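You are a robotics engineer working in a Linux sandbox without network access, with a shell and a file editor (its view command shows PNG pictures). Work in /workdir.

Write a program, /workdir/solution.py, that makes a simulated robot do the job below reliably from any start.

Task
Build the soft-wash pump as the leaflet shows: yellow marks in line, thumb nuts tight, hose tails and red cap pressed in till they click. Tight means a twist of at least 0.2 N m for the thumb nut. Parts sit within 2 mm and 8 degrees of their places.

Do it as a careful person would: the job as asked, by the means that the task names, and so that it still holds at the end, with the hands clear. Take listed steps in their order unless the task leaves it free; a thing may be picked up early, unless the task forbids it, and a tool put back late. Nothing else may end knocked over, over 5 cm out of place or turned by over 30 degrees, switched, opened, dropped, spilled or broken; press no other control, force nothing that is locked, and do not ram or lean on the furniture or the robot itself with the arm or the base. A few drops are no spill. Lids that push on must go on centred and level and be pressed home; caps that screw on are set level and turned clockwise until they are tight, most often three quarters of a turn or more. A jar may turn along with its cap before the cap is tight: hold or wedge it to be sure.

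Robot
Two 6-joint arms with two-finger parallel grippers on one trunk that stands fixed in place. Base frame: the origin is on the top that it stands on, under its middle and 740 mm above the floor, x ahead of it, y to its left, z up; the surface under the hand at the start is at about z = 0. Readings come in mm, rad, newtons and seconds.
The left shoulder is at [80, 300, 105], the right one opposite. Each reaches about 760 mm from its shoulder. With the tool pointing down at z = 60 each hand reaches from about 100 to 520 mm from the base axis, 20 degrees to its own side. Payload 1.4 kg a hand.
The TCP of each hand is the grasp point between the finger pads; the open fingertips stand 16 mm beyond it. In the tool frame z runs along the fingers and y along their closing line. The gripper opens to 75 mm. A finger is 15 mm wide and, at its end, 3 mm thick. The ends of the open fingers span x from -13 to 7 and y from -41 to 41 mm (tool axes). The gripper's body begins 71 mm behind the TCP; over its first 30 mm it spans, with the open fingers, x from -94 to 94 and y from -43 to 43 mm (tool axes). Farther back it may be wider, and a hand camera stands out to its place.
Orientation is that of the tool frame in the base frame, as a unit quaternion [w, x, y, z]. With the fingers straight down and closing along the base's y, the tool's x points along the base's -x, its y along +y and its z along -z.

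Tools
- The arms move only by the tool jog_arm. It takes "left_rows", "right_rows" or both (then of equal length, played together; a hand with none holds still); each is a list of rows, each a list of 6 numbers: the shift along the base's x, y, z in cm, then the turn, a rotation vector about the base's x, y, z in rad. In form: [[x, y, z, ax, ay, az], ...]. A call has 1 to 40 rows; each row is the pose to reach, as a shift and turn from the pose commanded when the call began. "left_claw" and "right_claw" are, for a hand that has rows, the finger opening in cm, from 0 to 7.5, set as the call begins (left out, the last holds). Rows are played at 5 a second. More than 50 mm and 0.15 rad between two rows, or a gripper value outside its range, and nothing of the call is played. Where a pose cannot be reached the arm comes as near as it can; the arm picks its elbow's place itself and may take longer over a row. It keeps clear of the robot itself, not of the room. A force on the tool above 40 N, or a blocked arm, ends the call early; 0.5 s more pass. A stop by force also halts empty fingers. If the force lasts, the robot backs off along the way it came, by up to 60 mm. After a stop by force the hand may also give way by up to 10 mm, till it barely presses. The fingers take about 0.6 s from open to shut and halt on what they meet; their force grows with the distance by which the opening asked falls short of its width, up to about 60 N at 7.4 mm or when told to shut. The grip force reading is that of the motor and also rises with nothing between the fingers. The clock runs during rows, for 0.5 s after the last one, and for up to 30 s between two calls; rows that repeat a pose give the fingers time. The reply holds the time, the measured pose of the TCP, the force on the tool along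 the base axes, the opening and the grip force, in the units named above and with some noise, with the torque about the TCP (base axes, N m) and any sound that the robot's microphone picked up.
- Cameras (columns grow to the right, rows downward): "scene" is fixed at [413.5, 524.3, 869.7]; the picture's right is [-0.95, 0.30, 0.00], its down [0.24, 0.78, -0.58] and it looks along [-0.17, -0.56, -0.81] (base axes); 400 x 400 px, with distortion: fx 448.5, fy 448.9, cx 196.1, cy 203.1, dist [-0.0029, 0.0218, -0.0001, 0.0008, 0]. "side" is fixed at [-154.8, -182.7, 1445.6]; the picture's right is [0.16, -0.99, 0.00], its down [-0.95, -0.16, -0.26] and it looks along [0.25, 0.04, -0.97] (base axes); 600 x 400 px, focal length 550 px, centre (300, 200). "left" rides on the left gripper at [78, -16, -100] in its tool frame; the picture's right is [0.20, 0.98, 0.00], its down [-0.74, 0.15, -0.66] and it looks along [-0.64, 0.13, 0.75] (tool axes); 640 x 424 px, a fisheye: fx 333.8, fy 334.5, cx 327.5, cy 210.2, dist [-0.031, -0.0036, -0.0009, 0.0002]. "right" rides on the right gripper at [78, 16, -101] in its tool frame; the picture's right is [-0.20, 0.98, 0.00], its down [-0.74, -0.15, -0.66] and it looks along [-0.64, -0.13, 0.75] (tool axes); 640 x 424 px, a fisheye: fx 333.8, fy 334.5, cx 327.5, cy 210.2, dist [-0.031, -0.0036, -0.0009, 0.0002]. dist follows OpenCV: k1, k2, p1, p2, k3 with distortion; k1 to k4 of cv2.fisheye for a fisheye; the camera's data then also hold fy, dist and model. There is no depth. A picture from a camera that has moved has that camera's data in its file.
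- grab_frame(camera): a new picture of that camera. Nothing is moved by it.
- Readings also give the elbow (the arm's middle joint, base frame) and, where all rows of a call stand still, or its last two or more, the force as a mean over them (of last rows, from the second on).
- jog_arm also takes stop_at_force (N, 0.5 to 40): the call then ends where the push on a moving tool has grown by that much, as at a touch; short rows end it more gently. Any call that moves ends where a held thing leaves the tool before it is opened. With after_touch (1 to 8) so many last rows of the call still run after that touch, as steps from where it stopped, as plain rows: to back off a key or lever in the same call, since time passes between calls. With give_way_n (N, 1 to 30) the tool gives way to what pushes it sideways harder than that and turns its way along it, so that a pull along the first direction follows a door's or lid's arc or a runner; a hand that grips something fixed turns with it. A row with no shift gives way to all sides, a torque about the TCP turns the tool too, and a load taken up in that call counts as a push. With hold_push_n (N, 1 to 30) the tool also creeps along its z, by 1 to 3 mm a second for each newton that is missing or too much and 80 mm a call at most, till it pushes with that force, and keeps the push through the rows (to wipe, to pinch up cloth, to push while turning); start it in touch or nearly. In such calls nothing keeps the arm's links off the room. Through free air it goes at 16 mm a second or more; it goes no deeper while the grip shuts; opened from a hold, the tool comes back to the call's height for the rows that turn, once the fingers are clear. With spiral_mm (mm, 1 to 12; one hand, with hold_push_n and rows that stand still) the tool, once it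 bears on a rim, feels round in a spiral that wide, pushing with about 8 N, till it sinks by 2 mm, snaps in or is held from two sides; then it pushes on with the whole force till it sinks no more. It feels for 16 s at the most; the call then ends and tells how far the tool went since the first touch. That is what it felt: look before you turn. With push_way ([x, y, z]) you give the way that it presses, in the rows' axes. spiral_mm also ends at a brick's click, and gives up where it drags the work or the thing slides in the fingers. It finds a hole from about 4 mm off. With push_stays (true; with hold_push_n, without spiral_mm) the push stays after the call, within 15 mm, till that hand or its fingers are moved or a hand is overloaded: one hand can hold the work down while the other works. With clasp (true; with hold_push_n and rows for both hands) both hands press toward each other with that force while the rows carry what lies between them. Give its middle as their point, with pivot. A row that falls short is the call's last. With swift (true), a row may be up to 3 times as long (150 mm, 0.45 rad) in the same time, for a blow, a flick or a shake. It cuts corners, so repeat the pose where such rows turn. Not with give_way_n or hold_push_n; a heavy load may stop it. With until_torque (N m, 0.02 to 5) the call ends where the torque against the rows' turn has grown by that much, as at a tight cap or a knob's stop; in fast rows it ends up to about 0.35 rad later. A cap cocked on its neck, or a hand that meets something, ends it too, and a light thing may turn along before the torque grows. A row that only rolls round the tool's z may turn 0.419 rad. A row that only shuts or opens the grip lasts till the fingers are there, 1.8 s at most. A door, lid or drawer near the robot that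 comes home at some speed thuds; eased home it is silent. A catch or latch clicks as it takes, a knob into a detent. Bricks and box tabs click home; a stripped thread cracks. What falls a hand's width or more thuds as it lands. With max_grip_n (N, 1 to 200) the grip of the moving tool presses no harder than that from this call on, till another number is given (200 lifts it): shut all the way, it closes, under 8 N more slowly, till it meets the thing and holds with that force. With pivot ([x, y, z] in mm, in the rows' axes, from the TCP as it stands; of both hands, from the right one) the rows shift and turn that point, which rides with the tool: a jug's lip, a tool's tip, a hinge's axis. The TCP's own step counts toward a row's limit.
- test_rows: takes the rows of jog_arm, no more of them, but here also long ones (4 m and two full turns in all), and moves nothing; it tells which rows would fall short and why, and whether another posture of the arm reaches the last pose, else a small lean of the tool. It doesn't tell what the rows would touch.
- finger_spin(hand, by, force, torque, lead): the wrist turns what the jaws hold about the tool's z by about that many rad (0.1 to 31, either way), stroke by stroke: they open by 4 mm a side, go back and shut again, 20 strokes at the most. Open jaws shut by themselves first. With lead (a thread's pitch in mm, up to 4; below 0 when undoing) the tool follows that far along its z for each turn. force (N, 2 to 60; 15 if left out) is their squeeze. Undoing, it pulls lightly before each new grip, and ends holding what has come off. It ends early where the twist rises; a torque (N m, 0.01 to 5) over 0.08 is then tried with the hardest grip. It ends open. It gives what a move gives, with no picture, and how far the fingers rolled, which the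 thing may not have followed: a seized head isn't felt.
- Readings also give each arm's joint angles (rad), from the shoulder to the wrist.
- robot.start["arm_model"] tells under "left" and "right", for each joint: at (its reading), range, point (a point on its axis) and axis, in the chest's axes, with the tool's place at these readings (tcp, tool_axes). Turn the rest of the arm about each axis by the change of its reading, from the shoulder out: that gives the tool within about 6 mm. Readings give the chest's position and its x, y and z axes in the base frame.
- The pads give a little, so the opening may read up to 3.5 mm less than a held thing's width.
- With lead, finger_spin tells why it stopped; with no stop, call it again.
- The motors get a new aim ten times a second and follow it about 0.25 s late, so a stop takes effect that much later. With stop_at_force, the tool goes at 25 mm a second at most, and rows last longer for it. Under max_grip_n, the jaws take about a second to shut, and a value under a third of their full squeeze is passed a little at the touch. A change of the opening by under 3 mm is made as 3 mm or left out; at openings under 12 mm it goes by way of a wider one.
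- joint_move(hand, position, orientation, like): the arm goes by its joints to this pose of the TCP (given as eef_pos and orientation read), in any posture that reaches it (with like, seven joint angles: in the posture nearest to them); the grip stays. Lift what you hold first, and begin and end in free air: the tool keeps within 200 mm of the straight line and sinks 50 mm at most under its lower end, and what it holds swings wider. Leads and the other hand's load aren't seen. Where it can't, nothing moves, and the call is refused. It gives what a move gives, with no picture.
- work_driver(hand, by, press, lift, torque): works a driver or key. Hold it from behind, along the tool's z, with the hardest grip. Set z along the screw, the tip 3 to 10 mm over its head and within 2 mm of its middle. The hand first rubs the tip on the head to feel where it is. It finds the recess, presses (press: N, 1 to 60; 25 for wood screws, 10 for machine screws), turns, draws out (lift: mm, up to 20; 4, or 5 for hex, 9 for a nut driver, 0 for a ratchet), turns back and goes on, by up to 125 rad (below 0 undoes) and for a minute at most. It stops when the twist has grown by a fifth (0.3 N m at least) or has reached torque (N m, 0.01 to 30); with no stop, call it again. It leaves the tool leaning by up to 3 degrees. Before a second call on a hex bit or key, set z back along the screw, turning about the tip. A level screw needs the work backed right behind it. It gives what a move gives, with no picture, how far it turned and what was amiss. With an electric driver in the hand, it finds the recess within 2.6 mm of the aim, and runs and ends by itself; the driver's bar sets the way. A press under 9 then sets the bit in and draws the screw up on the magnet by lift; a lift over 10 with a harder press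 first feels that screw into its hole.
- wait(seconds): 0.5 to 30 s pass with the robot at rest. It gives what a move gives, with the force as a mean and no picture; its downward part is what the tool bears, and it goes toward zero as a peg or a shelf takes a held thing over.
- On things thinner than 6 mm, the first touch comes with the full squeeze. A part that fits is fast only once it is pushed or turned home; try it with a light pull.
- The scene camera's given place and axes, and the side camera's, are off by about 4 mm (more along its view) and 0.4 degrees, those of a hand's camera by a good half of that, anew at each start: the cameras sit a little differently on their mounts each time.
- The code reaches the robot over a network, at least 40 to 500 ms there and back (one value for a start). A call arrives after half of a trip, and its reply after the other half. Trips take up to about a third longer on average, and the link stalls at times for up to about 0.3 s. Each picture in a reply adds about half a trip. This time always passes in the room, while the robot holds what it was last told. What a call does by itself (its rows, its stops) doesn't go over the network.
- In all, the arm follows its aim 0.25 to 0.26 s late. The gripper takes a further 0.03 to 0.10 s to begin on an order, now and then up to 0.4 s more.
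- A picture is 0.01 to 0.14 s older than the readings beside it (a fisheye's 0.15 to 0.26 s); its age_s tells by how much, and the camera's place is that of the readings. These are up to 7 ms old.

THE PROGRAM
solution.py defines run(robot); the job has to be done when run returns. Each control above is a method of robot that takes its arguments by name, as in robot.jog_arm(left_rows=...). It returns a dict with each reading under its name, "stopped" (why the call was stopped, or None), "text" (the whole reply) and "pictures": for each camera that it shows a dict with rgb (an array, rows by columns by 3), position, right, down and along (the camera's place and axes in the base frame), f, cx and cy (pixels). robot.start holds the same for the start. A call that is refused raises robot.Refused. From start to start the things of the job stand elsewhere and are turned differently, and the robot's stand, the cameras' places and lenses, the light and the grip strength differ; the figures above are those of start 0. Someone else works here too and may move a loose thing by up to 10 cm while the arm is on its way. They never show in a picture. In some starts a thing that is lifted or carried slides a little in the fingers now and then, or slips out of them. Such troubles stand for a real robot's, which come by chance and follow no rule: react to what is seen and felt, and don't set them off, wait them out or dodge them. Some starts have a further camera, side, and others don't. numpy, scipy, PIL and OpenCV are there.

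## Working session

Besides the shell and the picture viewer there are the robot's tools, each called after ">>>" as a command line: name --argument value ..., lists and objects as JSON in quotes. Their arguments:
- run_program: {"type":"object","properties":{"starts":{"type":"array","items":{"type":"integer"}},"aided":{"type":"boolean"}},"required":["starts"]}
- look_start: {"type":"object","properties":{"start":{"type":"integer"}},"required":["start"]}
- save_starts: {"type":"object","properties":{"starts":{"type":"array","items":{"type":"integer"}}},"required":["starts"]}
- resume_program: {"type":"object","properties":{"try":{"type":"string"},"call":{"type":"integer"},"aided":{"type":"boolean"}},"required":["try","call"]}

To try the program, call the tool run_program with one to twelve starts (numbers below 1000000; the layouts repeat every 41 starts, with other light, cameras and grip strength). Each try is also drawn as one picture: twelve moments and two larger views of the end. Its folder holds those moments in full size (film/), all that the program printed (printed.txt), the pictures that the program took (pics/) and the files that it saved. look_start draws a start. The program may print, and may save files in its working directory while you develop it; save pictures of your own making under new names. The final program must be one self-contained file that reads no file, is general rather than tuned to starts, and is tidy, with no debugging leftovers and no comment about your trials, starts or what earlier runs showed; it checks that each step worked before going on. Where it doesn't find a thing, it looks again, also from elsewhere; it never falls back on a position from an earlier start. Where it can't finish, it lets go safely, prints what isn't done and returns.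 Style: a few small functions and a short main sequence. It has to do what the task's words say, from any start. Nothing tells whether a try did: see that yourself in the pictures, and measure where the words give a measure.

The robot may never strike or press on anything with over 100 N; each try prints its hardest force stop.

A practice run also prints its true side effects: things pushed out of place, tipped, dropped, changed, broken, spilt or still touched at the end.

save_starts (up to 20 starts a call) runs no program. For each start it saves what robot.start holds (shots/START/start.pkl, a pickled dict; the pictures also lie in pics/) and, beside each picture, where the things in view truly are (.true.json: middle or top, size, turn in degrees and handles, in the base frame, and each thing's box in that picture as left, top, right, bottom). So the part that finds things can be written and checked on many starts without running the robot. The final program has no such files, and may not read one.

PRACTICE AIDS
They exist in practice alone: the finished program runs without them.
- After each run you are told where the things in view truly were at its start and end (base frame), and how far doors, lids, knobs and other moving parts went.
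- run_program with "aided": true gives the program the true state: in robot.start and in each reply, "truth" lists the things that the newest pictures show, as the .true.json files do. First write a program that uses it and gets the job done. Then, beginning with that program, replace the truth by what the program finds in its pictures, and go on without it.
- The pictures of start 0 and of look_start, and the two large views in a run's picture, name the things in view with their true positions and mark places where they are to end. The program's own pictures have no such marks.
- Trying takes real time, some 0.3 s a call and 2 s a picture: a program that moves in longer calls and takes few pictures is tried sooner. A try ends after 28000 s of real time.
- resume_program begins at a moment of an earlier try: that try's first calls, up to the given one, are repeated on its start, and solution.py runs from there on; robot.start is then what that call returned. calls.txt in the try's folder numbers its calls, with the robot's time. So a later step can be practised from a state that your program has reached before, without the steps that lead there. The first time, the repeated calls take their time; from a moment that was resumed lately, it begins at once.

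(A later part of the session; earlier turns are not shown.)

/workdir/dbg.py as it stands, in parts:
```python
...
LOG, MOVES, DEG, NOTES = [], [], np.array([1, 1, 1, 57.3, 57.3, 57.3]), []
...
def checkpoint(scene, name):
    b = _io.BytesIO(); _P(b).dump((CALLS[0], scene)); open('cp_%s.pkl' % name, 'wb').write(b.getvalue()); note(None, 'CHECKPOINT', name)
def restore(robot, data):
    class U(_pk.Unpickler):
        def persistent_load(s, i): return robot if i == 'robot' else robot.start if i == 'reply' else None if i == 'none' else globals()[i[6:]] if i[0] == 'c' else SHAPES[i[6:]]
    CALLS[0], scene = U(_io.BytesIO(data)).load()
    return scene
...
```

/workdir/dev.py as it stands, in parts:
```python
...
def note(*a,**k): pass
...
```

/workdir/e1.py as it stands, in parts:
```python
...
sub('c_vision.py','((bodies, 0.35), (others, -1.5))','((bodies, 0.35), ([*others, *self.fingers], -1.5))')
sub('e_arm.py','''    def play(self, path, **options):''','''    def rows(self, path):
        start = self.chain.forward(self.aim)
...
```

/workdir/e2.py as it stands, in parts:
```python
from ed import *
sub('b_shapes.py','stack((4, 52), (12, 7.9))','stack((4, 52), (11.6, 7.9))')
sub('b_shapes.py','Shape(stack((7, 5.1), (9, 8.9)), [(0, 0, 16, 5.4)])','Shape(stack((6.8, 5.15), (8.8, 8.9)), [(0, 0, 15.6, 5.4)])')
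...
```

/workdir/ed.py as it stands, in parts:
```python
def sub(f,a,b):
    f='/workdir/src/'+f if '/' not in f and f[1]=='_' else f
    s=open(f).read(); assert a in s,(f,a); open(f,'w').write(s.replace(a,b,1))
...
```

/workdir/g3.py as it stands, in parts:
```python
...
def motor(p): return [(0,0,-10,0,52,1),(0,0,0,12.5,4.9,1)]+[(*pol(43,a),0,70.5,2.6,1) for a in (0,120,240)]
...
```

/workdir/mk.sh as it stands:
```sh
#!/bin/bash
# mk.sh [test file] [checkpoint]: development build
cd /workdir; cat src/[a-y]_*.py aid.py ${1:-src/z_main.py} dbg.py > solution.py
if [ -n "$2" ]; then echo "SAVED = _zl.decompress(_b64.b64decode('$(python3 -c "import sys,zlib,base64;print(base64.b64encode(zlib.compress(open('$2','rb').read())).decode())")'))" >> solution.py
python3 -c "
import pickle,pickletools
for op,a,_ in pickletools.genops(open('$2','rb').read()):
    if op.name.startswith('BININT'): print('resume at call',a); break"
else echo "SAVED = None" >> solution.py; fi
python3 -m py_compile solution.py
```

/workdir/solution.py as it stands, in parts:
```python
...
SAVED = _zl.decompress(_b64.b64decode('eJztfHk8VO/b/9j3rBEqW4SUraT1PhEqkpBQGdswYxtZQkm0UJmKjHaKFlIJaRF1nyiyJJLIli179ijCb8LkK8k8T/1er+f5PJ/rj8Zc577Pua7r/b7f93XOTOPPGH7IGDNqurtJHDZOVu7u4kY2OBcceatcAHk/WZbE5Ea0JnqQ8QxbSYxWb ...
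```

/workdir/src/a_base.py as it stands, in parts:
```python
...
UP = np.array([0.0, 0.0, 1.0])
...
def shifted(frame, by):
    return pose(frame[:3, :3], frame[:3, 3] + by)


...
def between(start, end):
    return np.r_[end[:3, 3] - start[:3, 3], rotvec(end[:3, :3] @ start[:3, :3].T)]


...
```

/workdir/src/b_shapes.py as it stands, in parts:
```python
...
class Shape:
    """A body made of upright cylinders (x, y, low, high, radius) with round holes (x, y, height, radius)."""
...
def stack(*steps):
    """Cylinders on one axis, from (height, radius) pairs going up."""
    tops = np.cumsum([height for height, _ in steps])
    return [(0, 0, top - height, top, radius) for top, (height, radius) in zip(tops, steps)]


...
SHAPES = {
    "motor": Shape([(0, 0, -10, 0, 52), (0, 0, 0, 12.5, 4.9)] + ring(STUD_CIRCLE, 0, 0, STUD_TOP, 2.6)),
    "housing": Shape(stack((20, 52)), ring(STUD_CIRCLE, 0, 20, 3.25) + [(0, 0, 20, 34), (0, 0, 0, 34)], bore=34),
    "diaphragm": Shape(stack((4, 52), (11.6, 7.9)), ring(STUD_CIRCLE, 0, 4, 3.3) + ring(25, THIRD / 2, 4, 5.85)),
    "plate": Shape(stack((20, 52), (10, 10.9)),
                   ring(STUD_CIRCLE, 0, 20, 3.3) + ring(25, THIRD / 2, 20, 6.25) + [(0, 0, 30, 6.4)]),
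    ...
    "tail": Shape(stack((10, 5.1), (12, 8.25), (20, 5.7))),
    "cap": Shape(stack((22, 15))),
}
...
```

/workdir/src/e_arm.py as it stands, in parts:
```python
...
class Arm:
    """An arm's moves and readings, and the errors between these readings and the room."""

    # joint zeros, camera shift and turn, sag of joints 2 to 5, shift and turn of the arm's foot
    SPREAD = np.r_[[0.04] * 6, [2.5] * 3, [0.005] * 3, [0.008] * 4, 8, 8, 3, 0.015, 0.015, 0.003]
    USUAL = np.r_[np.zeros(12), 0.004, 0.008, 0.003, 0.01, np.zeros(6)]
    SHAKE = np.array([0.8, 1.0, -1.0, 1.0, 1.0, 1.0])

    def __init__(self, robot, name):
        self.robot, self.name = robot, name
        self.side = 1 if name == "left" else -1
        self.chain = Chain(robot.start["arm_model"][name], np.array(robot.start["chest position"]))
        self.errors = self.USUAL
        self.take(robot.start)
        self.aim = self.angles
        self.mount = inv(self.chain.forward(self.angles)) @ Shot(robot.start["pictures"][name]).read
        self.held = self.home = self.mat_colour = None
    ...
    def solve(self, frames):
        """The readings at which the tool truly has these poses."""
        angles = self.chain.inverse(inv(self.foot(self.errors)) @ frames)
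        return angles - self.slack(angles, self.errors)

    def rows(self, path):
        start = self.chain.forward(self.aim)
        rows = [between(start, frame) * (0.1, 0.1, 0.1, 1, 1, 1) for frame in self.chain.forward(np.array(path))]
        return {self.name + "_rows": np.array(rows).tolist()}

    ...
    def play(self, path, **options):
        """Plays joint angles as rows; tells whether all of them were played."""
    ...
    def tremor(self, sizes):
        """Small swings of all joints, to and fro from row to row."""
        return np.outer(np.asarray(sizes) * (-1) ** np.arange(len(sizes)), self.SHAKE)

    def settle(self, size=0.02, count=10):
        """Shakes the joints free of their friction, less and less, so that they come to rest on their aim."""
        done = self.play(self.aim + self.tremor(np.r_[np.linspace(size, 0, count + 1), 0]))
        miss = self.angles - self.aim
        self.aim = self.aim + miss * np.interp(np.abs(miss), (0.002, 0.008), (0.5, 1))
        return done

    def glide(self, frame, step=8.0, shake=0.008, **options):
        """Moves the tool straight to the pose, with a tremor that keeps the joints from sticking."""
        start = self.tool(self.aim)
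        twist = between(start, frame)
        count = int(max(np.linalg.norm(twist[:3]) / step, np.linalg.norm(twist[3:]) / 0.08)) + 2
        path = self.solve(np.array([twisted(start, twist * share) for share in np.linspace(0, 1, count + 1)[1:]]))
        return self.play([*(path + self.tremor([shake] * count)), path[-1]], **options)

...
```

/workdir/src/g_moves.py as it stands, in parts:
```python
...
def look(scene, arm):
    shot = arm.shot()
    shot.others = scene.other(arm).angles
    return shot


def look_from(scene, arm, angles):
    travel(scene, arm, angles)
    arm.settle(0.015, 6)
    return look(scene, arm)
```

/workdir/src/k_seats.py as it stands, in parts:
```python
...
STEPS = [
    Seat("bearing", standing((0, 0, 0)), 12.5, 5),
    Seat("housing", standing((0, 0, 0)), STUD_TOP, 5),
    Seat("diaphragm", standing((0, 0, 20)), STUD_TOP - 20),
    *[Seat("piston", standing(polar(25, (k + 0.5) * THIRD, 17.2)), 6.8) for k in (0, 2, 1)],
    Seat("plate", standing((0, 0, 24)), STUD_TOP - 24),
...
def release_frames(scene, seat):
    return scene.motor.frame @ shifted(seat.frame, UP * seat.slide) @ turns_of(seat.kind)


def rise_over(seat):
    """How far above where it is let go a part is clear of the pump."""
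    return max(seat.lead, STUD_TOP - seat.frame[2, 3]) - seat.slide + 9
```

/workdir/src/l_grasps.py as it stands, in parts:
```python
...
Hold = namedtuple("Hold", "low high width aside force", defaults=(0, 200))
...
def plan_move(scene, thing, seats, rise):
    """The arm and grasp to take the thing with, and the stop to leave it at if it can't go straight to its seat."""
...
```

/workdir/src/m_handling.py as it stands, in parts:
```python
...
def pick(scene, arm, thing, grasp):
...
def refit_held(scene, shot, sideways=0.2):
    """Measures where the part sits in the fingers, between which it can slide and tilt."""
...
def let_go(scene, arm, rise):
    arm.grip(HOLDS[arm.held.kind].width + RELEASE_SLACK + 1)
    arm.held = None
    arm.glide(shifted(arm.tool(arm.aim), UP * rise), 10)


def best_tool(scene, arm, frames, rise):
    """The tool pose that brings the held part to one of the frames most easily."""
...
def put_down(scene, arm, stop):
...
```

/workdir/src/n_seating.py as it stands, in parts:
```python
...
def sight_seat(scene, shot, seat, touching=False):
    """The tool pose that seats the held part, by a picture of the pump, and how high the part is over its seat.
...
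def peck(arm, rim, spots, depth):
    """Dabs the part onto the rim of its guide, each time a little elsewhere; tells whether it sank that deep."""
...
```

```bash
cd /workdir && cat src/l_grasps.py src/m_handling.py src/n_seating.py src/o_nuts.py
```

```text
# ---------------------------------------------------------------- choosing grasps

# The band of a part that is gripped: its heights, its width, its distance from the axis, and the squeeze.
Hold = namedtuple("Hold", "low high width aside force", defaults=(0, 200))
HOLDS = {"housing": Hold(0, 20, 18, 43), "diaphragm": Hold(4, 16, 15.8), "plate": Hold(20, 30, 21.8),
         "cover": Hold(20, 36, 38), "bearing": Hold(0, 12, 32), "piston": Hold(6.8, 15.6, 17.8),
         "inlet": Hold(6, 16, 15.4), "outlet": Hold(6, 16, 15.4), "nut": Hold(20, 32, 25.6),
         "tail": Hold(10, 22, 16.5), "cap": Hold(0, 22, 30)}
SIDES = 36
AROUND = np.array([standing((0, 0, 0), yaw) for yaw in np.arange(SIDES) * 2 * np.pi / SIDES])
PICK_SLACK, RELEASE_SLACK, HOVER, NEVER = 14.0, 6.0, 40.0, 1e3


@functools.lru_cache(None)
def grasps_of(kind):
    """Tool poses in the part's axes, by style and by side, and how poor the hold of each style is."""
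    hold, styles, costs = HOLDS[kind], [], []
    band = np.array([(x, 0, z) for x in (-2, 0, 2) for z in np.linspace(hold.low, hold.high, 21)])
    pitches = np.arange(-0.8, 0.85, 0.1) if kind in PLATES else np.arange(-2.75, 2.8, 0.125)
    for pitch, share, depth, aside in itertools.product(pitches, (0.35, 0.5, 0.7), (13, 11, 8, 4), {hold.aside, -hold.aside}):
        turn = rot((0, -pitch, 0)) @ TOOL_DOWN
        tool = pose(turn, (0, aside, hold.low + share * (hold.high - hold.low)) - turn @ (2.5 if depth > 9 else 0.5, 0, depth))
        x, _, z = apply(inv(tool), band).T
        overlap = (hold.high - hold.low) * np.mean((x < FINGER_EDGE) & (z < 16) & (z > -12) & (x > np.maximum(z - 19, -10)))
        if overlap > 4.5:
            styles.append(tool)
            costs.append(8 * np.exp(-overlap / 4) + 1.5 * abs(pitch) + 4 * max(0, pitch - 1.1))
    return AROUND @ np.array(styles)[:, None], np.array(costs)


def strain(scene, arm, tools, gaps, rise, bodies):
    """How near the arm comes to its limits and to things when it sinks to these poses, with the two finger gaps."""
    flat = tools.reshape(-1, 4, 4)
    cost = np.full(len(flat), NEVER)
    corners = np.r_[FINGER_BALLS[[0, 2, -1]] + (0, gaps[0] / 2, 0, 0), [(88, 18, -108, 21)]]
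    corners = np.r_[corners, corners * (1, -1, 1, 1)]
    good = np.flatnonzero((flat[:, 2, :3] @ corners[:, :3].T + flat[:, 2, 3:] - corners[:, 3]).min(1) > 0)
    paths = arm.solve(np.array([pose(None, UP * height) @ flat[good] for height in (0, 3, rise / 2, rise)]))
    room = np.minimum(arm.chain.room(paths), 1.35 - np.abs(paths[..., 4])).min(0)
    clear = np.where(room > 0.04, 99.0, -1)
    for path, gap in zip(paths, gaps * 2):
        if (clear > 0.5).any():
            clear[clear > 0.5] = np.minimum(clear[clear > 0.5], scene.clearance(arm, path[clear > 0.5], gap, bodies, parked=True))
    cost[good] = np.where(clear > 0.5, 8 * np.exp(-clear.clip(0) / 1.5) + 6 * np.exp(-room.clip(0) / 0.08)
                          + 0.4 * paths[0, :, 4] ** 2 + 0.1 * paths[0, :, 5] ** 2, NEVER)
    return cost.reshape(tools.shape[:-2])


def free_spots(scene, thing):
    """Places on the mat with room for the thing: one between the arms, one before each, then any."""
    spots = np.array([(x, y, 0.0) for x in range(90, 480, 15) for y in range(-540, 541, 15)])
    room = scene.gaps(spots + 5 * UP, 0.0, scene.bodies(thing), 200, floor=False) - thing.shape.radius
    aims = [(220, 0, 0), (280, 250, 0), (280, -250, 0)]
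    while True:
        aim = aims.pop(0) if aims else np.r_[scene.dice.uniform((120, -400), (450, 400)), 0]
        yield spots[np.argmax(4 * room.clip(None, 45) - 500 * (room < 15) - np.linalg.norm(spots - aim, axis=1))]


class Stop:
    """A pose in which a part can be left, that in which it then rests, and the cost of each grasp for both."""

    def __init__(self, release, rest, leave, take):
        self.release, self.rest, self.leave, self.take = release, rest, leave, take


def grasp_costs(scene, kind, frame, slacks, rise, bodies):
    tools, gaps = frame @ grasps_of(kind)[0], [HOLDS[kind].width + slack for slack in slacks]
    return np.array([strain(scene, arm, tools, gaps, rise, bodies) for arm in scene.arms])


def stops_at(scene, thing, spot):
    """The poses in which the thing could be put down at the spot, to be gripped anew."""
    shape, bodies = thing.shape, scene.bodies(thing)

    def costs(frame):
        return grasp_costs(scene, thing.kind, frame, [PICK_SLACK] * 2, HOVER, bodies)

    rest = standing(spot)
    if thing.kind in PLATES:
        cost = costs(rest)
        return [Stop(*[rest @ AROUND[k]] * 2, *[np.roll(cost, -k, 2)] * 2) for k in range(SIDES)]
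    stops = [Stop(rest, rest, *[costs(rest)] * 2)] if thing.kind != "tail" else []
    if lean(thing.frame) > 0.5:
        tilt = max(tilt for tilt in KINDS[thing.kind].rests if tilt < 2)
        for yaw in scene.dice.uniform(0, 2 * np.pi) + np.arange(6) * np.pi / 3:
            rest = shape.resting(tilt, yaw, spot)
            take = costs(rest)
            release = shape.resting(tilt + 0.33, yaw, spot) if lean(thing.frame) > 2.5 else rest
            stops.append(Stop(release, rest, take if release is rest else costs(release), take))
    return stops


def plan_move(scene, thing, seats, rise):
    """The arm and grasp to take the thing with, and the stop to leave it at if it can't go straight to its seat."""
    kind, grasps, hold_costs = thing.kind, grasps_of(thing.kind)[0], grasps_of(thing.kind)[1][:, None]

    def link(take, leave):
        return take + hold_costs + (leave if kind in PLATES else leave.min(2, keepdims=True))

    start = grasp_costs(scene, kind, thing.frame, [PICK_SLACK] * 2, HOVER, scene.bodies())
    goal = np.min([grasp_costs(scene, kind, seat, (RELEASE_SLACK, 0), rise, scene.bodies(thing)) for seat in seats], 0)
    best, stop, stops = link(start, goal), None, []
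    for tries, spot in zip(range(7), free_spots(scene, thing)):
        if best.min() < 9 + 4 * tries or start.min() >= NEVER:
            break
        stops += stops_at(scene, thing, spot)
        to_go = np.array([link(each.take, goal).min() for each in stops])
        for near in [stops[k] for k in np.argsort(to_go)[:4]]:
            to_go = np.minimum(to_go, [link(each.take, near.leave).min() + 5 + to_go[stops.index(near)] for each in stops])
        for each, rest in zip(stops, to_go):
            costs = link(start, each.leave) + 5 + rest
            if costs.min() < best.min():
                best, stop = costs, each
    for _ in range(60):
        shunned = sum(8 * np.exp(((grasps[..., :3, :3] * grasp[:3, :3]).sum((2, 3)) - 3) / 0.15) for grasp in thing.failed_grasps)
        arm, style, side = np.unravel_index((best + shunned).argmin(), best.shape)
        if best[arm, style, side] >= NEVER:
            break
        if scene.arms[arm].may_reach(thing.frame @ grasps[style, side]):
            return scene.arms[arm], grasps[style, side], stop, best[arm, style, side]
        thing.failed_grasps.append(grasps[style, side])
        best[arm, style, side] = NEVER
    raise Trouble(f"no grasp was found for the {kind}")


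# ---------------------------------------------------------------- picking up and putting down

def locate(scene, shots, thing, reach):
    """Fits a resting thing anew in pictures from close by, the last of which is new."""
    views, others = [shot.close_up() for shot in shots], scene.bodies(thing)
    start = search_edges(views[-1], thing.body, thing.frame, reach, others)[0]
    fit = fit_edges(views, thing.body, start, RESTING, others=others, guess=thing.frame)
    note(shots[-1], 'locate', thing.kind, between(thing.frame, fit.frame) * DEG, fit, draw=[(thing.body, fit.frame, others)])
    if fit.share < 0.4:
        raise Trouble(f"the {thing.kind} is not where it was seen")
    thing.frame = fit.frame


def pick(scene, arm, thing, grasp):
    hold, shots = HOLDS[thing.kind], []
    take_turn(scene, arm)
    arm.grip(hold.width + PICK_SLACK, rows=1)
    shots.append(look_from(scene, arm, arm.solve(shifted(thing.frame @ grasp, UP * HOVER))))
    locate(scene, shots, thing, 25)
    arm.glide(shifted(thing.frame @ grasp, UP * 12))
    arm.settle(0.015, 8)
    shots.append(look(scene, arm))
    locate(scene, shots, thing, 8)
    for _ in range(3):
        arm.glide(thing.frame @ grasp, 4)
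        miss = between(arm.tool(), thing.frame @ grasp)
        note(None, 'grasp miss', miss * DEG)
        if np.linalg.norm(miss[:3]) < 1.5:
            break
        arm.settle(0.012, 6)
    shots.append(look(scene, arm))
    locate(scene, shots, thing, 4)
    held = inv(arm.tool()) @ thing.frame
    arm.grip(0, max_grip_n=hold.force)
    note(None, 'gap', arm.gap, hold.width, arm.reply[arm.name + '_gripper_force'])
    if not -4.5 < arm.gap - hold.width < 2.5:
        arm.grip(hold.width + PICK_SLACK)
        arm.glide(shifted(arm.tool(), UP * HOVER))
        raise Trouble(f"the {thing.kind} was missed")
    held = aligned(held, unit(held[:3, 2] * (1, 0, 1)))
    held[1, 3] = inv(grasp)[1, 3]
    arm.held = Thing(thing.kind, held)
    scene.loose.remove(thing)
    arm.glide(shifted(arm.tool(arm.aim), UP * HOVER), 12, 0)
    refit_held(scene, look(scene, arm), 1.0)


def refit_held(scene, shot, sideways=0.2):
    """Measures where the part sits in the fingers, between which it can slide and tilt."""
    arm, held = shot.arm, shot.arm.held
    if arm.gap < HOLDS[held.kind].width - 5:
        arm.held = None
        raise Trouble(f"the {held.kind} slipped out of the fingers")
    view, tool = shot.close_up(), arm.tool(shot.angles)
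    others, guess = scene.pump() if held.kind not in PLATES else [], tool @ held.frame
    axes, turn = np.kron(np.eye(2), tool[:3, :3]), 0.04 if held.kind in PLATES else 0.015
    prior = axes @ np.diag(np.array([0.5, sideways, 0.5, turn, turn, turn]) ** -2) @ axes.T
    stayed, slid = (fit_edges([view], held.body, start, prior, (4, 3, 2, 2), others, guess)
                    for start in (guess, search_edges(view, held.body, guess, 16, others)[0]))
    fit = slid if slid.share > stayed.share + 0.1 else stayed
    note(shot, 'held', between(held.frame, inv(tool) @ fit.frame) * DEG, stayed, slid, draw=[(held.body, fit.frame, others)])
    held.frame = inv(tool) @ fit.frame


def let_go(scene, arm, rise):
    arm.grip(HOLDS[arm.held.kind].width + RELEASE_SLACK + 1)
    arm.held = None
    arm.glide(shifted(arm.tool(arm.aim), UP * rise), 10)


def best_tool(scene, arm, frames, rise):
    """The tool pose that brings the held part to one of the frames most easily."""
    tools = frames @ inv(arm.held.frame)
    costs = strain(scene, arm, tools, [HOLDS[arm.held.kind].width + RELEASE_SLACK, arm.gap], rise, scene.bodies())
    note(None, 'best tool', costs.min())
    if costs.min() >= NEVER:
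        raise Trouble(f"the {arm.held.kind} sits badly in the fingers")
    return tools[costs.argmin()]


def put_down(scene, arm, stop):
    kind = arm.held.kind
    tool = best_tool(scene, arm, stop.release @ (AROUND[:1] if kind in PLATES else AROUND), HOVER)
    travel(scene, arm, arm.solve(shifted(tool, UP * HOVER)))
    arm.glide(shifted(tool, UP * 8))
    arm.settle(0.015, 8)
    arm.glide(shifted(tool, -UP), 3)
    let_go(scene, arm, HOVER)
    scene.loose.append(Thing(kind, stop.rest))


# ---------------------------------------------------------------- seating a part

def sight_pump(scene, shot):
    """The pose of the pump in a picture from close by."""
    arm = shot.arm
    others = [(arm.held.shape, arm.tool() @ arm.held.frame)] if arm.held else []
    start = search_edges(shot, scene.built, scene.motor.frame, 12, others)[0]
    fit = fit_edges([shot], scene.built, start, [3, 3, 3, 0.012, 0.012, 0.012], (5, 4, 3, 2, 2), others, scene.motor.frame)
    note(shot, 'pump', between(scene.motor.frame, fit.frame) * DEG, fit, draw=[(scene.built, fit.frame, others)])
    return fit


def sight_seat(scene, shot, seat, touching=False):
    """The tool pose that seats the held part, by a picture of the pump, and how high the part is over its seat.

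    The part's distance from the camera is known least, and a touch on the rim of its guide corrects that.
    """
    arm, fit = shot.arm, sight_pump(scene, shot)
    part = arm.tool() @ arm.held.frame
    if fit.share > 0.55 and not touching:
        scene.motor.sightings.append(Sighting(shot, fit))
    target = fit.frame @ seat.frame
    offset = inv(target) @ part
    note(shot, 'OFFSET', seat.kind, offset[:3, 3] - UP * seat.lead, rotvec(offset[:3, :3]) * 57.3, arm.force)
    if touching and abs(offset[2, 3] - seat.lead) < 8:
        ray = unit(part[:3, 3] - shot.frame[:3, 3])
        doubt = (40 / HOLDS[seat.kind].width) ** 2 * ray * ray[2] + 0.1 * UP
        slide = doubt * (seat.lead - offset[2, 3]) / (doubt[2] + 0.1)
        note(None, 'touch', slide)
        arm.held.frame = inv(arm.tool()) @ shifted(part, slide)
    yaw = heading(aligned(offset, UP)[:3, 0])
    yaw = np.round(yaw / THIRD) * THIRD if seat.kind in PLATES else yaw
    return target @ standing((0, 0, 0), yaw) @ inv(arm.held.frame), offset[2, 3]


def peck(arm, rim, spots, depth):
    """Dabs the part onto the rim of its guide, each time a little elsewhere; tells whether it sank that deep."""
    for aside in spots:
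        heights = (2, 3, 3, 3, 2.5, 2, 1, 0, -1.5, -3, -4.5, -6, -6, -6)
        path = arm.solve(np.array([shifted(rim, aside + UP * height) for height in heights]))
        arm.play([*(path + arm.tremor(np.r_[0, 0.018, 0.015, 0.012, [0.009] * 10])), path[-1]])
        miss = arm.tool()[:3, 3] - rim[:3, 3]
        note(None, 'peck', miss, aside, arm.force)
        if miss[2] < -depth:
            return True
    return False


def sink(arm, tool, beyond=5.0):
    """Lowers the tool by short steps to beyond the pose, for as long as it follows."""
    for _ in range(12):
        height = arm.tool()[2, 3] - tool[2, 3]
        arm.glide(shifted(tool, UP * max(height - 12, -beyond)), 3)
        if height - 12 < -beyond or arm.tool()[2, 3] - tool[2, 3] > height - 2:
            return


def insert(scene, arm, seat):
    """Brings the held part over its seat and lowers it into or onto its guide."""
    rise = rise_over(seat)
    tool = best_tool(scene, arm, release_frames(scene, seat), rise)
    shot = look_from(scene, arm, arm.solve(shifted(tool, UP * rise)))
    refit_held(scene, shot)
    tool = sight_seat(scene, shot, seat)[0]
    arm.glide(shifted(tool, UP * (seat.lead + 5)))
    arm.settle()
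    shot = look(scene, arm)
    tool = sight_seat(scene, shot, seat)[0]
    checkpoint(scene, 'hover%d' % len(scene.built))
    back = unit((shot.frame[:3, 3] - tool[:3, 3]) * (1, 1, 0))
    across = np.cross(UP, back)
    if seat.lead < 5:
        peck(arm, shifted(tool, UP * seat.lead), [3 * across], 0)
        tool = sight_seat(scene, look(scene, arm), seat, touching=True)[0]
    spots = iter([(0.7 + 0.6 * np.sqrt(k) * np.cos(2.4 * k)) * back + 0.35 * np.sqrt(k) * np.sin(2.4 * k) * across for k in range(40)])
    for tries in (1, 3, 5, 7, 9):
        if peck(arm, shifted(tool, UP * seat.lead), itertools.islice(spots, tries), min(2.5, 0.55 * seat.lead)):
            sink(arm, tool)
            if sight_seat(scene, look(scene, arm), seat)[1] < min(seat.slide + 4, 0.45 * seat.lead):
                return
        tool = sight_seat(scene, look(scene, arm), seat, touching=True)[0]
    raise Trouble(f"the {seat.kind} did not go in")


def seat_part(scene, arm, seat):
    insert(scene, arm, seat)
    let_go(scene, arm, rise_over(seat) + 5)
    if seat.kind == "nut":
        checkpoint(scene, 'nut%d' % len(scene.built))
        return tighten(scene, seat)
    scene.built.append((SHAPES[seat.kind], seat.frame))
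    note(look(scene, arm), 'done', seat.kind, draw=[(scene.built, scene.motor.frame, [])])
    calibrate(scene)


def mount(scene, seat):
    for _ in range(5):
        thing = next(thing for thing in scene.loose if thing.kind == seat.kind)
        seats = release_frames(scene, seat)[:3 if seat.kind in PLATES else 1]
        arm, grasp, stop, cost = plan_move(scene, thing, seats, rise_over(seat))
        note(None, 'PLAN', seat.kind, arm.name, thing.middle, np.arctan2(-grasp[2, 0], -grasp[2, 2]), stop and stop.rest[:3, 3], cost)
        pick(scene, arm, thing, grasp)
        if stop is None:
            return seat_part(scene, arm, seat)
        put_down(scene, arm, stop)


# ---------------------------------------------------------------- screwing the nuts down

NUT_PITCH, NUT_TRAVEL = 1.0, 6.0


def clockwise_run(costs):
    """The sides, in clockwise order, of the longest run on which the hand is well free."""
    free = np.r_[False, np.tile(costs[::-1] < 3, 2), False]
    runs = np.flatnonzero(np.diff(free)).reshape(-1, 2)
    first, end = max(runs, key=np.diff, default=(0, 0))
    return (SIDES - 1 - np.arange(first, min(end, first + SIDES))) % SIDES


def plan_strokes(scene, nut):
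    """The arm, and the grasps through which it turns the nut farthest in one stroke."""
    grasps, hold_costs = grasps_of("nut")
    costs = grasp_costs(scene, "nut", nut, [PICK_SLACK] * 2, 25, scene.bodies())
    options = [(arm, grasps[style], clockwise_run(cost), hold_costs[style])
               for arm, styles in zip(scene.arms, costs) for style, cost in enumerate(styles)]
    arm, sides, run, _ = max(options, key=lambda option: len(option[2]) - 1.5 * option[3])
    if len(run) < 4:
        raise Trouble("the hands have no room to turn the nut")
    return arm, sides[run]


def stroke(arm, nut, grasps):
    """Grips the nut, turns it clockwise, opens and swings back; gives the twist at the end of the turn."""
    path = arm.solve(nut @ grasps)
    path = np.vstack([path[0]] + [arm.stretch(a, b) for a, b in zip(path[:-1:2], path[2::2])])
    turned_all = arm.play([path[0]] * 4 + [*path, path[-1], path[-1]], **{arm.name + "_claw": 0})
    twist, gap = arm.reply[arm.name + "_moment"][2], arm.gap
    note(None, 'stroke', len(path), twist, gap, arm.force)
    arm.play([arm.aim] * 4 + [*path[::-1], path[0]], **{arm.name + "_claw": (HOLDS["nut"].width + PICK_SLACK) / 10})
    if not turned_all or abs(gap - HOLDS["nut"].width) > 4:
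        raise Trouble("the fingers did not turn the nut")
    return twist


def tighten(scene, seat):
    """Screws down the nut that stands on its stud, till it resists so much that the fingers slide on it."""
    arm, grasps = plan_strokes(scene, scene.motor.frame @ shifted(seat.frame, -UP * NUT_TRAVEL))
    grasps = grasps[:(len(grasps) - 1) // 2 * 2 + 1]
    note(None, 'strokes', arm.name, len(grasps), np.arctan2(-grasps[0][2, 0], -grasps[0][2, 2]), grasps[0][:3, 3])
    scene.built.append((SHAPES["nut"], seat.frame))
    take_turn(scene, arm)
    arm.grip(HOLDS["nut"].width + PICK_SLACK, rows=1)
    shot = look_from(scene, arm, arm.solve(shifted(scene.motor.frame @ seat.frame @ grasps[0], UP * 25)))
    nut = sight_pump(scene, shot).frame @ seat.frame
    arm.glide(nut @ grasps[0])
    arm.settle()
    twists, sinking = [], NUT_PITCH * (len(grasps) - 1) / SIDES
    while len(twists) < 5 or min(twists[-2:]) < np.median(twists) + 0.18:
        if len(twists) * sinking > 1.6 * NUT_TRAVEL:
            raise Trouble("the nut did not get tight")
        twists.append(stroke(arm, shifted(nut, -UP * min(NUT_TRAVEL, len(twists) * sinking)), grasps))
    arm.glide(shifted(arm.tool(arm.aim), UP * 30))
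    scene.built[-1] = (SHAPES["nut"], shifted(seat.frame, -UP * NUT_TRAVEL))
    note(look(scene, arm), 'done', 'nut', draw=[(scene.built, scene.motor.frame, [])])
```

```bash
cd /workdir && cat dev.py show.py brief.py ed.py truth.py fake.py && ls runs | tail -30 && ls runs/024_start4 && tail -20 runs/024_start4/notes.txt
```

```text
import glob,pickle,json,sys
exec(''.join(open(f).read() for f in sorted(glob.glob('/workdir/src/[a-y]_*.py'))))
np.set_printoptions(suppress=True,linewidth=200,precision=2)
def draw(shot,bodies,others=(),crop=None,sc=2,text='',at=None):
    _,px,_=shot.outline(bodies,others) if bodies else (0,np.zeros((0,2)),0)
    im=(255*(shot.rgb[:,:,::-1].clip(0,255)/255.)**0.65).astype(np.uint8); im[shot.masked]=im[shot.masked]*0.8+(0,0,40)
    if crop:
        m=at if at is not None else ((px.min(0)+px.max(0))/2 if len(px) else np.array([320,150])); M=np.array([[sc,0,crop/2*sc-sc*m[0]],[0,sc,crop/2*sc-sc*m[1]]]); size=(int(crop*sc),)*2
    else: M=np.array([[sc,0,0],[0,sc,0.]]); size=(int(640*sc),int(424*sc))
    im=cv2.warpAffine(im,M,size,flags=cv2.INTER_CUBIC)
    for u in px@M[:,:2].T+M[:,2]: cv2.circle(im,tuple(np.round(u).astype(int)),0 if sc<1.5 else 1,(255,255,0),-1)
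    cv2.putText(im,text,(3,12),0,0.42,(0,255,255),1); return im
def sheet(ims,cols,name='a'):
    ims=list(ims)
    while len(ims)%cols: ims.append(ims[0]*0)
    cv2.imwrite(f'/workdir/v/{name}.png',np.vstack([np.hstack(ims[i:i+cols]) for i in range(0,len(ims),cols)]))

class FakeRobot:
    def __init__(s,st): s.start=st
def load(run):
    d=glob.glob(f'/workdir/runs/{run}')[0]
    st,LOG=pickle.load(open(d+'/log.pkl','rb'))[:2]
    if 'right' not in st['pictures'] or 'left' not in st['pictures']: st=pickle.load(open('/workdir/shots/%s/start.pkl'%d.split('start')[-1],'rb'))
    arms={h:Arm(FakeRobot(st),h) for h in HANDS}
    fs=sorted([f for f in glob.glob(d+'/pics/*.png') if not f.split('/')[-1].startswith('000_') and f.endswith(('left.png','right.png'))],key=lambda f:int(f.split('/')[-1].split('_')[0]))
    fs=fs[-len(LOG):]
    class L:
        def __len__(s): return len(LOG)
        def __getitem__(s,i):
            e=LOG[i]; pic=dict(st['pictures'][e['h']]); pic['rgb']=cv2.imread(fs[i])[:,:,::-1]
            sh=Shot(pic); a=arms[e['h']]; sh.arm,sh.angles,sh.gap,sh.frame,sh.n,sh.e=a,e['angles'],e['gap'],e['frame'],i,e
            a.errors=e['errors']; sh.masked=np.unpackbits(e['masked']).reshape(424,640)>0; sh.file=fs[i]; return sh
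    return arms,L()

import io,time
def checkpoint_of(path):
    st=pickle.load(open(path.rsplit('/',1)[0]+'/log.pkl','rb'))[0]; robot=FakeRobot(st)
    class U(pickle.Unpickler):
        def persistent_load(s,i): return robot if i=='robot' else st if i=='reply' else None if i=='none' else globals()[i[6:]] if i[0]=='c' else SHAPES[i[6:]]
    return U(open(path,'rb')).load()[1]
def note(*a,**k): pass
DEG=np.array([1,1,1,57.3,57.3,57.3])
# show.py RUN n n n ... [-c crop] : pictures with the fitted outlines
from dev import *
a=sys.argv[2:]; crop=0; sc=1.0; cols=3; plain='-p' in a
if plain: a.remove('-p')
for fl in ('-c','-s','-n'):
    if fl in a:
        i=a.index(fl); v=float(a[i+1]); del a[i:i+2]
        if fl=='-c': crop=int(v)
        elif fl=='-s': sc=v
        else: cols=int(v)
d=glob.glob(f'/workdir/runs/{sys.argv[1]}*')[0]; LOG=pickle.load(open(d+'/log.pkl','rb'))[1]
fs=sorted([f for f in glob.glob(d+'/pics/*.png') if f.endswith(('left.png','right.png'))],key=lambda f:int(f.split('/')[-1].split('_')[0]))[-len(LOG):]
ns=[k for x in a for k in (range(int(x.split('-')[0]),int(x.split('-')[1])+1) if '-' in x else [int(x)])]; ims=[]
for n in ns:
    e=LOG[n]; im=(255*(cv2.imread(fs[n])/255.)**.6).astype(np.uint8)
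    m=(e['draw'][0].min(0)+e['draw'][0].max(0))/2 if e['draw'] and len(e['draw'][0]) else np.array([320,180])
    M=np.array([[sc,0,sc*(crop/2-m[0])],[0,sc,sc*(crop/2-m[1])]]) if crop else np.array([[sc,0,0],[0,sc,0.]]); M[:,2]+=(sc-1)/2*0
    im=cv2.warpAffine(im,M,(int(crop*sc),)*2 if crop else (int(640*sc),int(424*sc)),flags=cv2.INTER_CUBIC)
    for px,col in zip([] if plain else e['draw'],[(255,255,0),(255,0,255),(0,255,255)]*3):
        for u in px@M[:,:2].T+M[:,2]: cv2.circle(im,tuple(np.round(u).astype(int)),0 if sc<2 else 1,col,-1)
    cv2.putText(im,f'{n} '+' '.join(t.split()[0] for t in e['text']),(3,12),0,0.42,(0,255,255),1); ims.append(im)
sheet(ims,min(cols,len(ims)))
import sys,glob,re
for d in sorted(glob.glob(f'/workdir/runs/{sys.argv[1]}*')):
    print('==',d.split('/')[-1]); out=''
    for l in open(d+'/notes.txt'):
        w=l.split(); v=re.search(r'\[(.*?)\]',l); v=v.group(1).split() if v else []
        if 'PLAN' in l: print(out); out=re.sub(r'\s+',' ',l.strip()).replace('PLAN ','')+' |'
        elif ' peck ' in l: out+=' p(%s)'%','.join(v[:3])
        elif 'OFFSET' in l: out+=' O(%s)'%','.join(v[:3]) if float(v[2])<15 else ''
        elif ' touch ' in l: out+=' T(%s)'%','.join(v[:3])
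        elif ' gap ' in l: out+=' gap'+w[2]
        elif '!' in l and 'stops so far' not in l or 'Trouble' in l or 'Error' in l: out+=' '+l.strip()[:90]
    print(out)
def sub(f,a,b):
    f='/workdir/src/'+f if '/' not in f and f[1]=='_' else f
    s=open(f).read(); assert a in s,(f,a); open(f,'w').write(s.replace(a,b,1))
def cut(f,a,b,new):
    """replaces from the start of a up to (not including) b; b=None: to the end"""
    f='/workdir/src/'+f if '/' not in f and f[1]=='_' else f
    s=open(f).read(); i=s.index(a); j=len(s) if b is None else s.index(b,i+1); open(f,'w').write(s[:i]+new+s[j:])
import json,glob
def things(i):
    out=[]
    for f in sorted(glob.glob(f'/workdir/shots/{i}/pics/*.true.json')):
        for t in json.load(open(f))['things']:
            if not any(o['name']==t['name'] and o.get('centre')==t.get('centre') for o in out): out.append(t)
    return out
# a blind stand-in for the robot, to shake out typing errors
from dev import *
class Robot:
    class Refused(Exception): pass
    def __init__(s,i):
        s.start=pickle.load(open(f'/workdir/shots/{i}/start.pkl','rb')); s.r=dict(s.start); s.r['text']=''
        s.T={h:pose(Rotation.from_quat(np.roll(s.r[h+'_orientation'],-1)).as_matrix(),s.r[h+'_eef_pos']) for h in HANDS}; s.calls=0
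    def jog_arm(s,**k):
        s.calls+=1
        for h in HANDS:
            if h+'_rows' in k:
                R=np.array(k[h+'_rows'])*[10,10,10,1,1,1]; F=[s.T[h]]+[twisted(s.T[h],r) for r in R]
                st=np.array([between(a,b) for a,b in zip(F,F[1:])]); assert len(R)<=40 and np.linalg.norm(st[:,:3],axis=1).max()<50 and np.linalg.norm(st[:,3:],axis=1).max()<.15,st
                s.T[h]=F[-1]; s.r[h+'_eef_pos']=F[-1][:3,3]; s.r[h+'_orientation']=np.roll(Rotation.from_matrix(F[-1][:3,:3]).as_quat(),1); s.r['time_s']+=len(R)/5+.5
                if h+'_claw' in k: s.r[h+'_finger_gap']=10*k[h+'_claw']
        return dict(s.r)
    def grab_frame(s,camera): return s.start
011_start1
011_start13
011_start17
011_start3
011_start4
011_start9
012_start1
012_start13
012_start3
012_start4
013_start1
013_start4
014_start4
015_start4
016_start4
017_start1
017_start13
017_start4
018_start1
018_start13
018_start4
019_start1
020_start1
020_start13
020_start4
021_start4
022_start4
023_start4
024_start4
025_start13
calls.txt
cp_14.pkl
cp_15.pkl
cp_cap.pkl
cp_hover14.pkl
cp_hover15.pkl
cp_nut14.pkl
cp_nut15.pkl
film
film.png
log.pkl
notes.txt
pics
printed.txt
solution.py
c668 stroke 19 0.07 24.50 [-2.9 -3.  -0.2]
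c670 stroke 19 0.02 24.50 [-3.4 -1.9  0.7]
c672 stroke 19 0.03 24.50 [-2.1 -2.7  0.5]
c674 stroke 19 0.07 24.50 [-2.3 -2.8 -0.4]
c676 stroke 19 -0.01 24.50 [-1.6 -1.5 -0.1]
c678 stroke 19 0.30 24.50 [-3.7 -3.  -0.4]
c680 stroke 19 0.22 24.50 [-2.4 -2.8 -0.1]
c682 stroke 19 0.29 24.50 [-2.9 -3.8  0.3]
c684 stroke 19 0.26 24.50 [-3.  -3.6  0.3]
c687 #20 done nut
c687 CHECKPOINT 15
c689   ! the left forearm leant on something, up to 26 N
c690   ! the left forearm leant on something, up to 25 N
c691 #21 cap
c692   ! the left forearm leant on something, up to 13 N
c695 #22 cap
c698 #23 cap
c699   ! left hand out of reach, approached as far as the arm can: row 8 (row 8: the arm can't take that pose from this posture; short by 4.0 mm and 0.0 rad)
c702 #24 cap
c702 CHECKPOINT cap
```

View /workdir/start0/pics/000_scene.png

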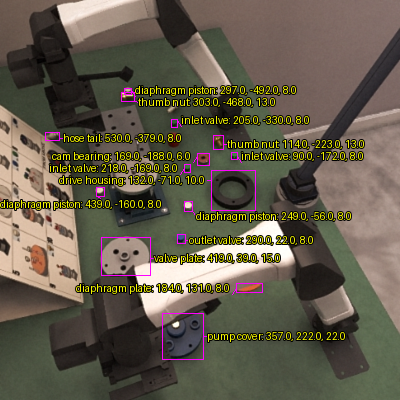

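```bash
cd /workdir && cat t2.py; cat runs/025_start13/notes.txt | tail -20; python3 show.py 024 20-24 -s 1 -n 2
```

```text
def run(robot):
    scene = restore(robot, SAVED)
    L, R = scene.arms
    L.grip(30); R.grip(0)
    for qL in ([-0.3, 0.0, 1.45, 0.0, 0, 0], [-0.3, 0.0, 1.3, 1.4, 0, 1.5], [-0.9, 0.0, 1.3, 0.7, 0.9, 0]):
        travel(scene, L, np.array(qL)); L.settle()
        target = L.chain.joints(L.angles)[1][4]
        qs = view_postures(scene, R, target, (270, 400), (-0.9, 0.9), 40000)
        if not len(qs): continue
        d = unit(target - (R.tool(qs) @ R.lens())[:, :3, 3])
        for k in {int(np.argmax(d @ w)) for w in (np.array([0.3, 0.95, 0]), np.array([-1, 0.3, 0]), np.array([0, 0.3, 1]))}:
            s = look_from(scene, R, qs[k]); LOG[s.n]['others'] = L.angles
        park(scene, R)
```

View /workdir/v/a.png

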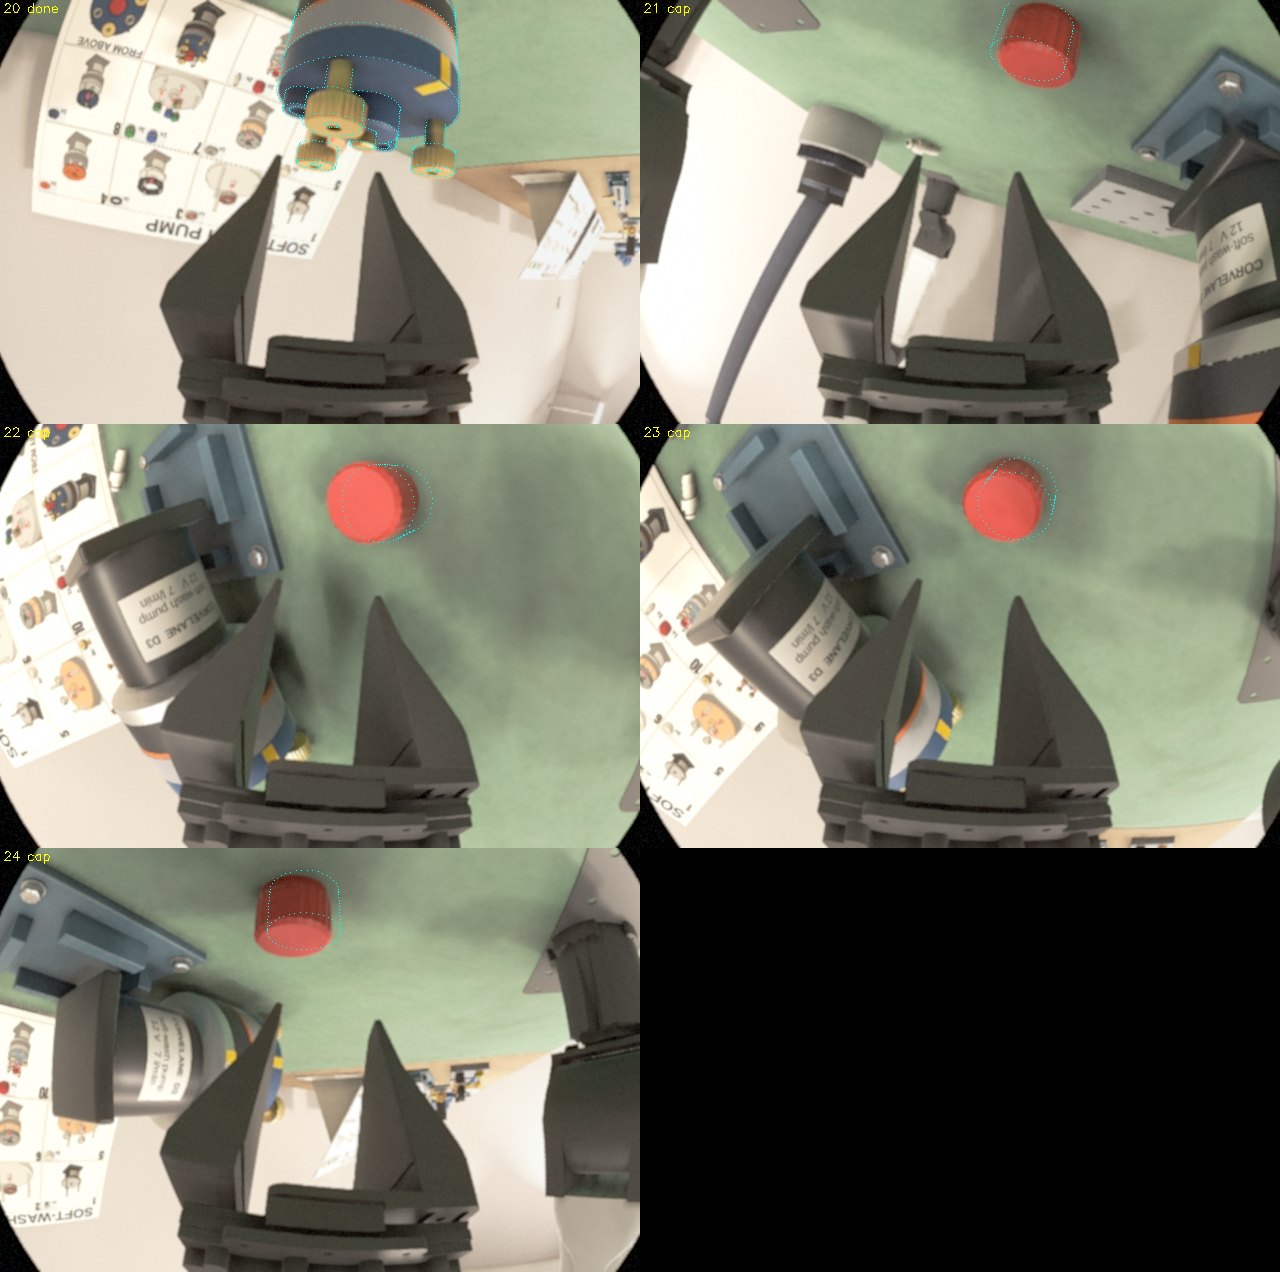

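```bash
cd /workdir && python3 - <<'E'
from ed import *
sub('b_shapes.py','"cap": Shape(stack((22, 15))),','"cap": Shape(stack((24, 15.8))),')
sub('l_grasps.py','"cap": Hold(0, 22, 30)}','"cap": Hold(0, 24, 31.6)}')
sub('e_arm.py','''    SHAKE = np.array([0.8, 1.0, -1.0, 1.0, 1.0, 1.0])
''','''    SHAKE = np.array([0.8, 1.0, -1.0, 1.0, 1.0, 1.0])
    STIFFNESS = 1000 * np.array([80, 80, 80, 12, 12, 11.0])
''')
sub('e_arm.py','''    def rows(self, path):''','''    def bend(self, angles, point, force):
        """How far the joints' aim has to lie beyond the angles for a point of the tool to push with the force."""
        places = apply_all(self.tool(angles + 1e-3 * np.eye(7, 6)), point)
        return (places[:6] - places[6]) @ force / 1e-3 / self.STIFFNESS

    def rows(self, path):''')
sub('e_arm.py','places = apply_all(self.tool(angles + 1e-3 * np.eye(7, 6)), point)','places = self.tool(angles + 1e-3 * np.eye(7, 6))[:, :3] @ np.r_[point, 1]')
E
cat > t2.py <<'E'


def run(robot):
    scene = restore(robot, SAVED)
    for seat in STEPS[15:]:
        for _ in range(3):
            thing = next(thing for thing in scene.loose if thing.kind == seat.kind)
            arm, grasp, stop, cost = plan_move(scene, thing, release_frames(scene, seat)[:1], rise_over(seat))
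            note(None, 'PLAN', seat.kind, arm.name, thing.middle, np.arctan2(-grasp[2, 0], -grasp[2, 2]), stop and stop.rest[:3, 3], cost)
            pick(scene, arm, thing, grasp)
            if stop is None: break
            put_down(scene, arm, stop)
        rise = rise_over(seat)
        tool = best_tool(scene, arm, release_frames(scene, seat), rise)
        shot = look_from(scene, arm, arm.solve(shifted(tool, UP * rise)))
        refit_held(scene, shot)
        tool = sight_seat(scene, shot, seat)[0]
        arm.glide(shifted(tool, UP * (seat.lead + 5)))
        arm.settle()
        shot = look(scene, arm)
        tool = sight_seat(scene, shot, seat)[0]
        checkpoint(scene, 'hover%d' % len(scene.built))
        peck(arm, shifted(tool, UP * seat.lead), [np.zeros(3)], 2)
        tool = sight_seat(scene, look(scene, arm), seat)[0]
        checkpoint(scene, 'in%d' % len(scene.built))
        for force in (5, 8, 11, 14, 17, 20, 23, 26, 29, 32):
            here = arm.solve(shifted(tool, UP * (arm.tool()[2, 3] - tool[2, 3])))
            aim = here + arm.bend(here, arm.held.frame[:3, 3], -UP * force)
            arm.play([*(aim + arm.tremor([0.006] * 4)), aim, aim, aim])
            note(None, 'press', force, between(tool, arm.tool()) * DEG, arm.force, arm.gap)
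            if 'click' in arm.reply['text']: break
        shot = look(scene, arm); sight_seat(scene, shot, seat)
        here = arm.angles
        arm.play([*np.linspace(arm.aim, here, 6)[1:], here]); arm.settle(0.012, 6)
        shot = look(scene, arm); refit_held(scene, shot); sight_seat(scene, shot, seat)
        let_go(scene, arm, rise + 5)
        scene.built.append((SHAPES[seat.kind], seat.frame))
        note(look(scene, arm), 'done', seat.kind, draw=[(scene.built, scene.motor.frame, [])])
        checkpoint(scene, len(scene.built) - 1)
E
./mk.sh t2.py runs/024_start4/cp_15.pkl; sed -n '883,887p' runs/024_start4/calls.txt | cut -c1-150
```

```text
resume at call 687
883 2040.4 s jog_arm
884 2042.1 s jog_arm
885 2042.2 s grab_frame
886 2051.7 s jog_arm
887 2053.8 s jog_arm
```

>>> resume_program --try "024_start4" --call 885 --aided true

```text
start 4: the program ran to its end; ended at 2158 s after 64 calls; force stops 0; side effects: sw motor tipped; sw tail is still touched; picture: runs/026_start4/film.png
truly, at the start (base frame, mm): cam bearing middle [243.0, 98.0, 6.0], turned -16.0 degrees; drive housing middle [197.0, 423.0, 10.0], turned 74.0 degrees; diaphragm plate middle [375.0, 534.0, 8.0], turned 111.0 degrees; diaphragm piston middle [472.0, 50.0, 8.0], turned -144.0 degrees; inlet valve middle [306.0, 92.0, 8.0], turned 155.0 degrees; diaphragm piston middle [143.0, 223.0, 8.0], turned 22.0 degrees; inlet valve middle [228.0, -142.0, 8.0], turned 132.0 degrees; diaphragm piston middle [252.0, 272.0, 8.0], turned 180.0 degrees; inlet valve middle [183.0, 83.0, 8.0], turned 35.0 degrees; valve plate middle [360.0, 381.0, 15.0], turned -103.0 degrees; outlet valve middle [343.0, -183.0, 8.0], turned -44.0 degrees; pump cover middle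 [601.0, 462.0, 22.0], turned 92.0 degrees; thumb nut middle [497.0, -125.0, 13.0], turned -162.0 degrees; thumb nut middle [166.0, 173.0, 13.0], turned 41.0 degrees; thumb nut middle [102.0, 115.0, 13.0], turned -70.0 degrees; hose tail middle [465.0, 116.0, 8.0], turned -128.0 degrees
truly, at the end (base frame, mm): drive housing middle [352.0, 312.0, 54.0], turned 74.0 degrees; diaphragm plate middle [353.0, 330.0, 53.0], turned -1.0 degrees; valve plate middle [352.0, 341.0, 53.0], turned 76.0 degrees; pump cover middle [352.0, 368.0, 51.0], turned 88.0 degrees; thumb nut middle [394.0, 380.0, 51.0], turned 179.0 degrees; thumb nut middle [330.0, 377.0, 14.0], turned -166.0 degrees; thumb nut middle [330.0, 381.0, 88.0], turned -178.0 degrees; hose tail middle [383.0, 155.0, 152.0], turned -73.0 degrees; hose tail middle [102.0, -15.0, 8.0], turned -141.0 degrees; pressure cap middle [351.0, 394.0, 50.0], turned 15.0 degrees; pump motor middle [353.0, 289.0, 55.0], turned 84.0 degrees; pump leaflet middle [608.0, 157.0, 133.0], turned -88.0 degrees
^^^^^^^^^^^^^^^^^^^^^^^^^^^^^^^^^^^^
  File "solution.py", line 1682, in _p
    r = _play(self, path, **o)
  File "solution.py", line 564, in play
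    self.take(self.robot.jog_arm(**self.rows(part), **options))
              ~~~~~~~~~~~~~~~~~~^^^^^^^^^^^^^^^^^^^^^^^^^^^^^^
  File "solution.py", line 1671, in call
    rep = fn(**o); CALLS[0] += 1
           ~~~~~~~~~~~~^^
Refused: row 1 steps farther than a row can; nothing moved
```

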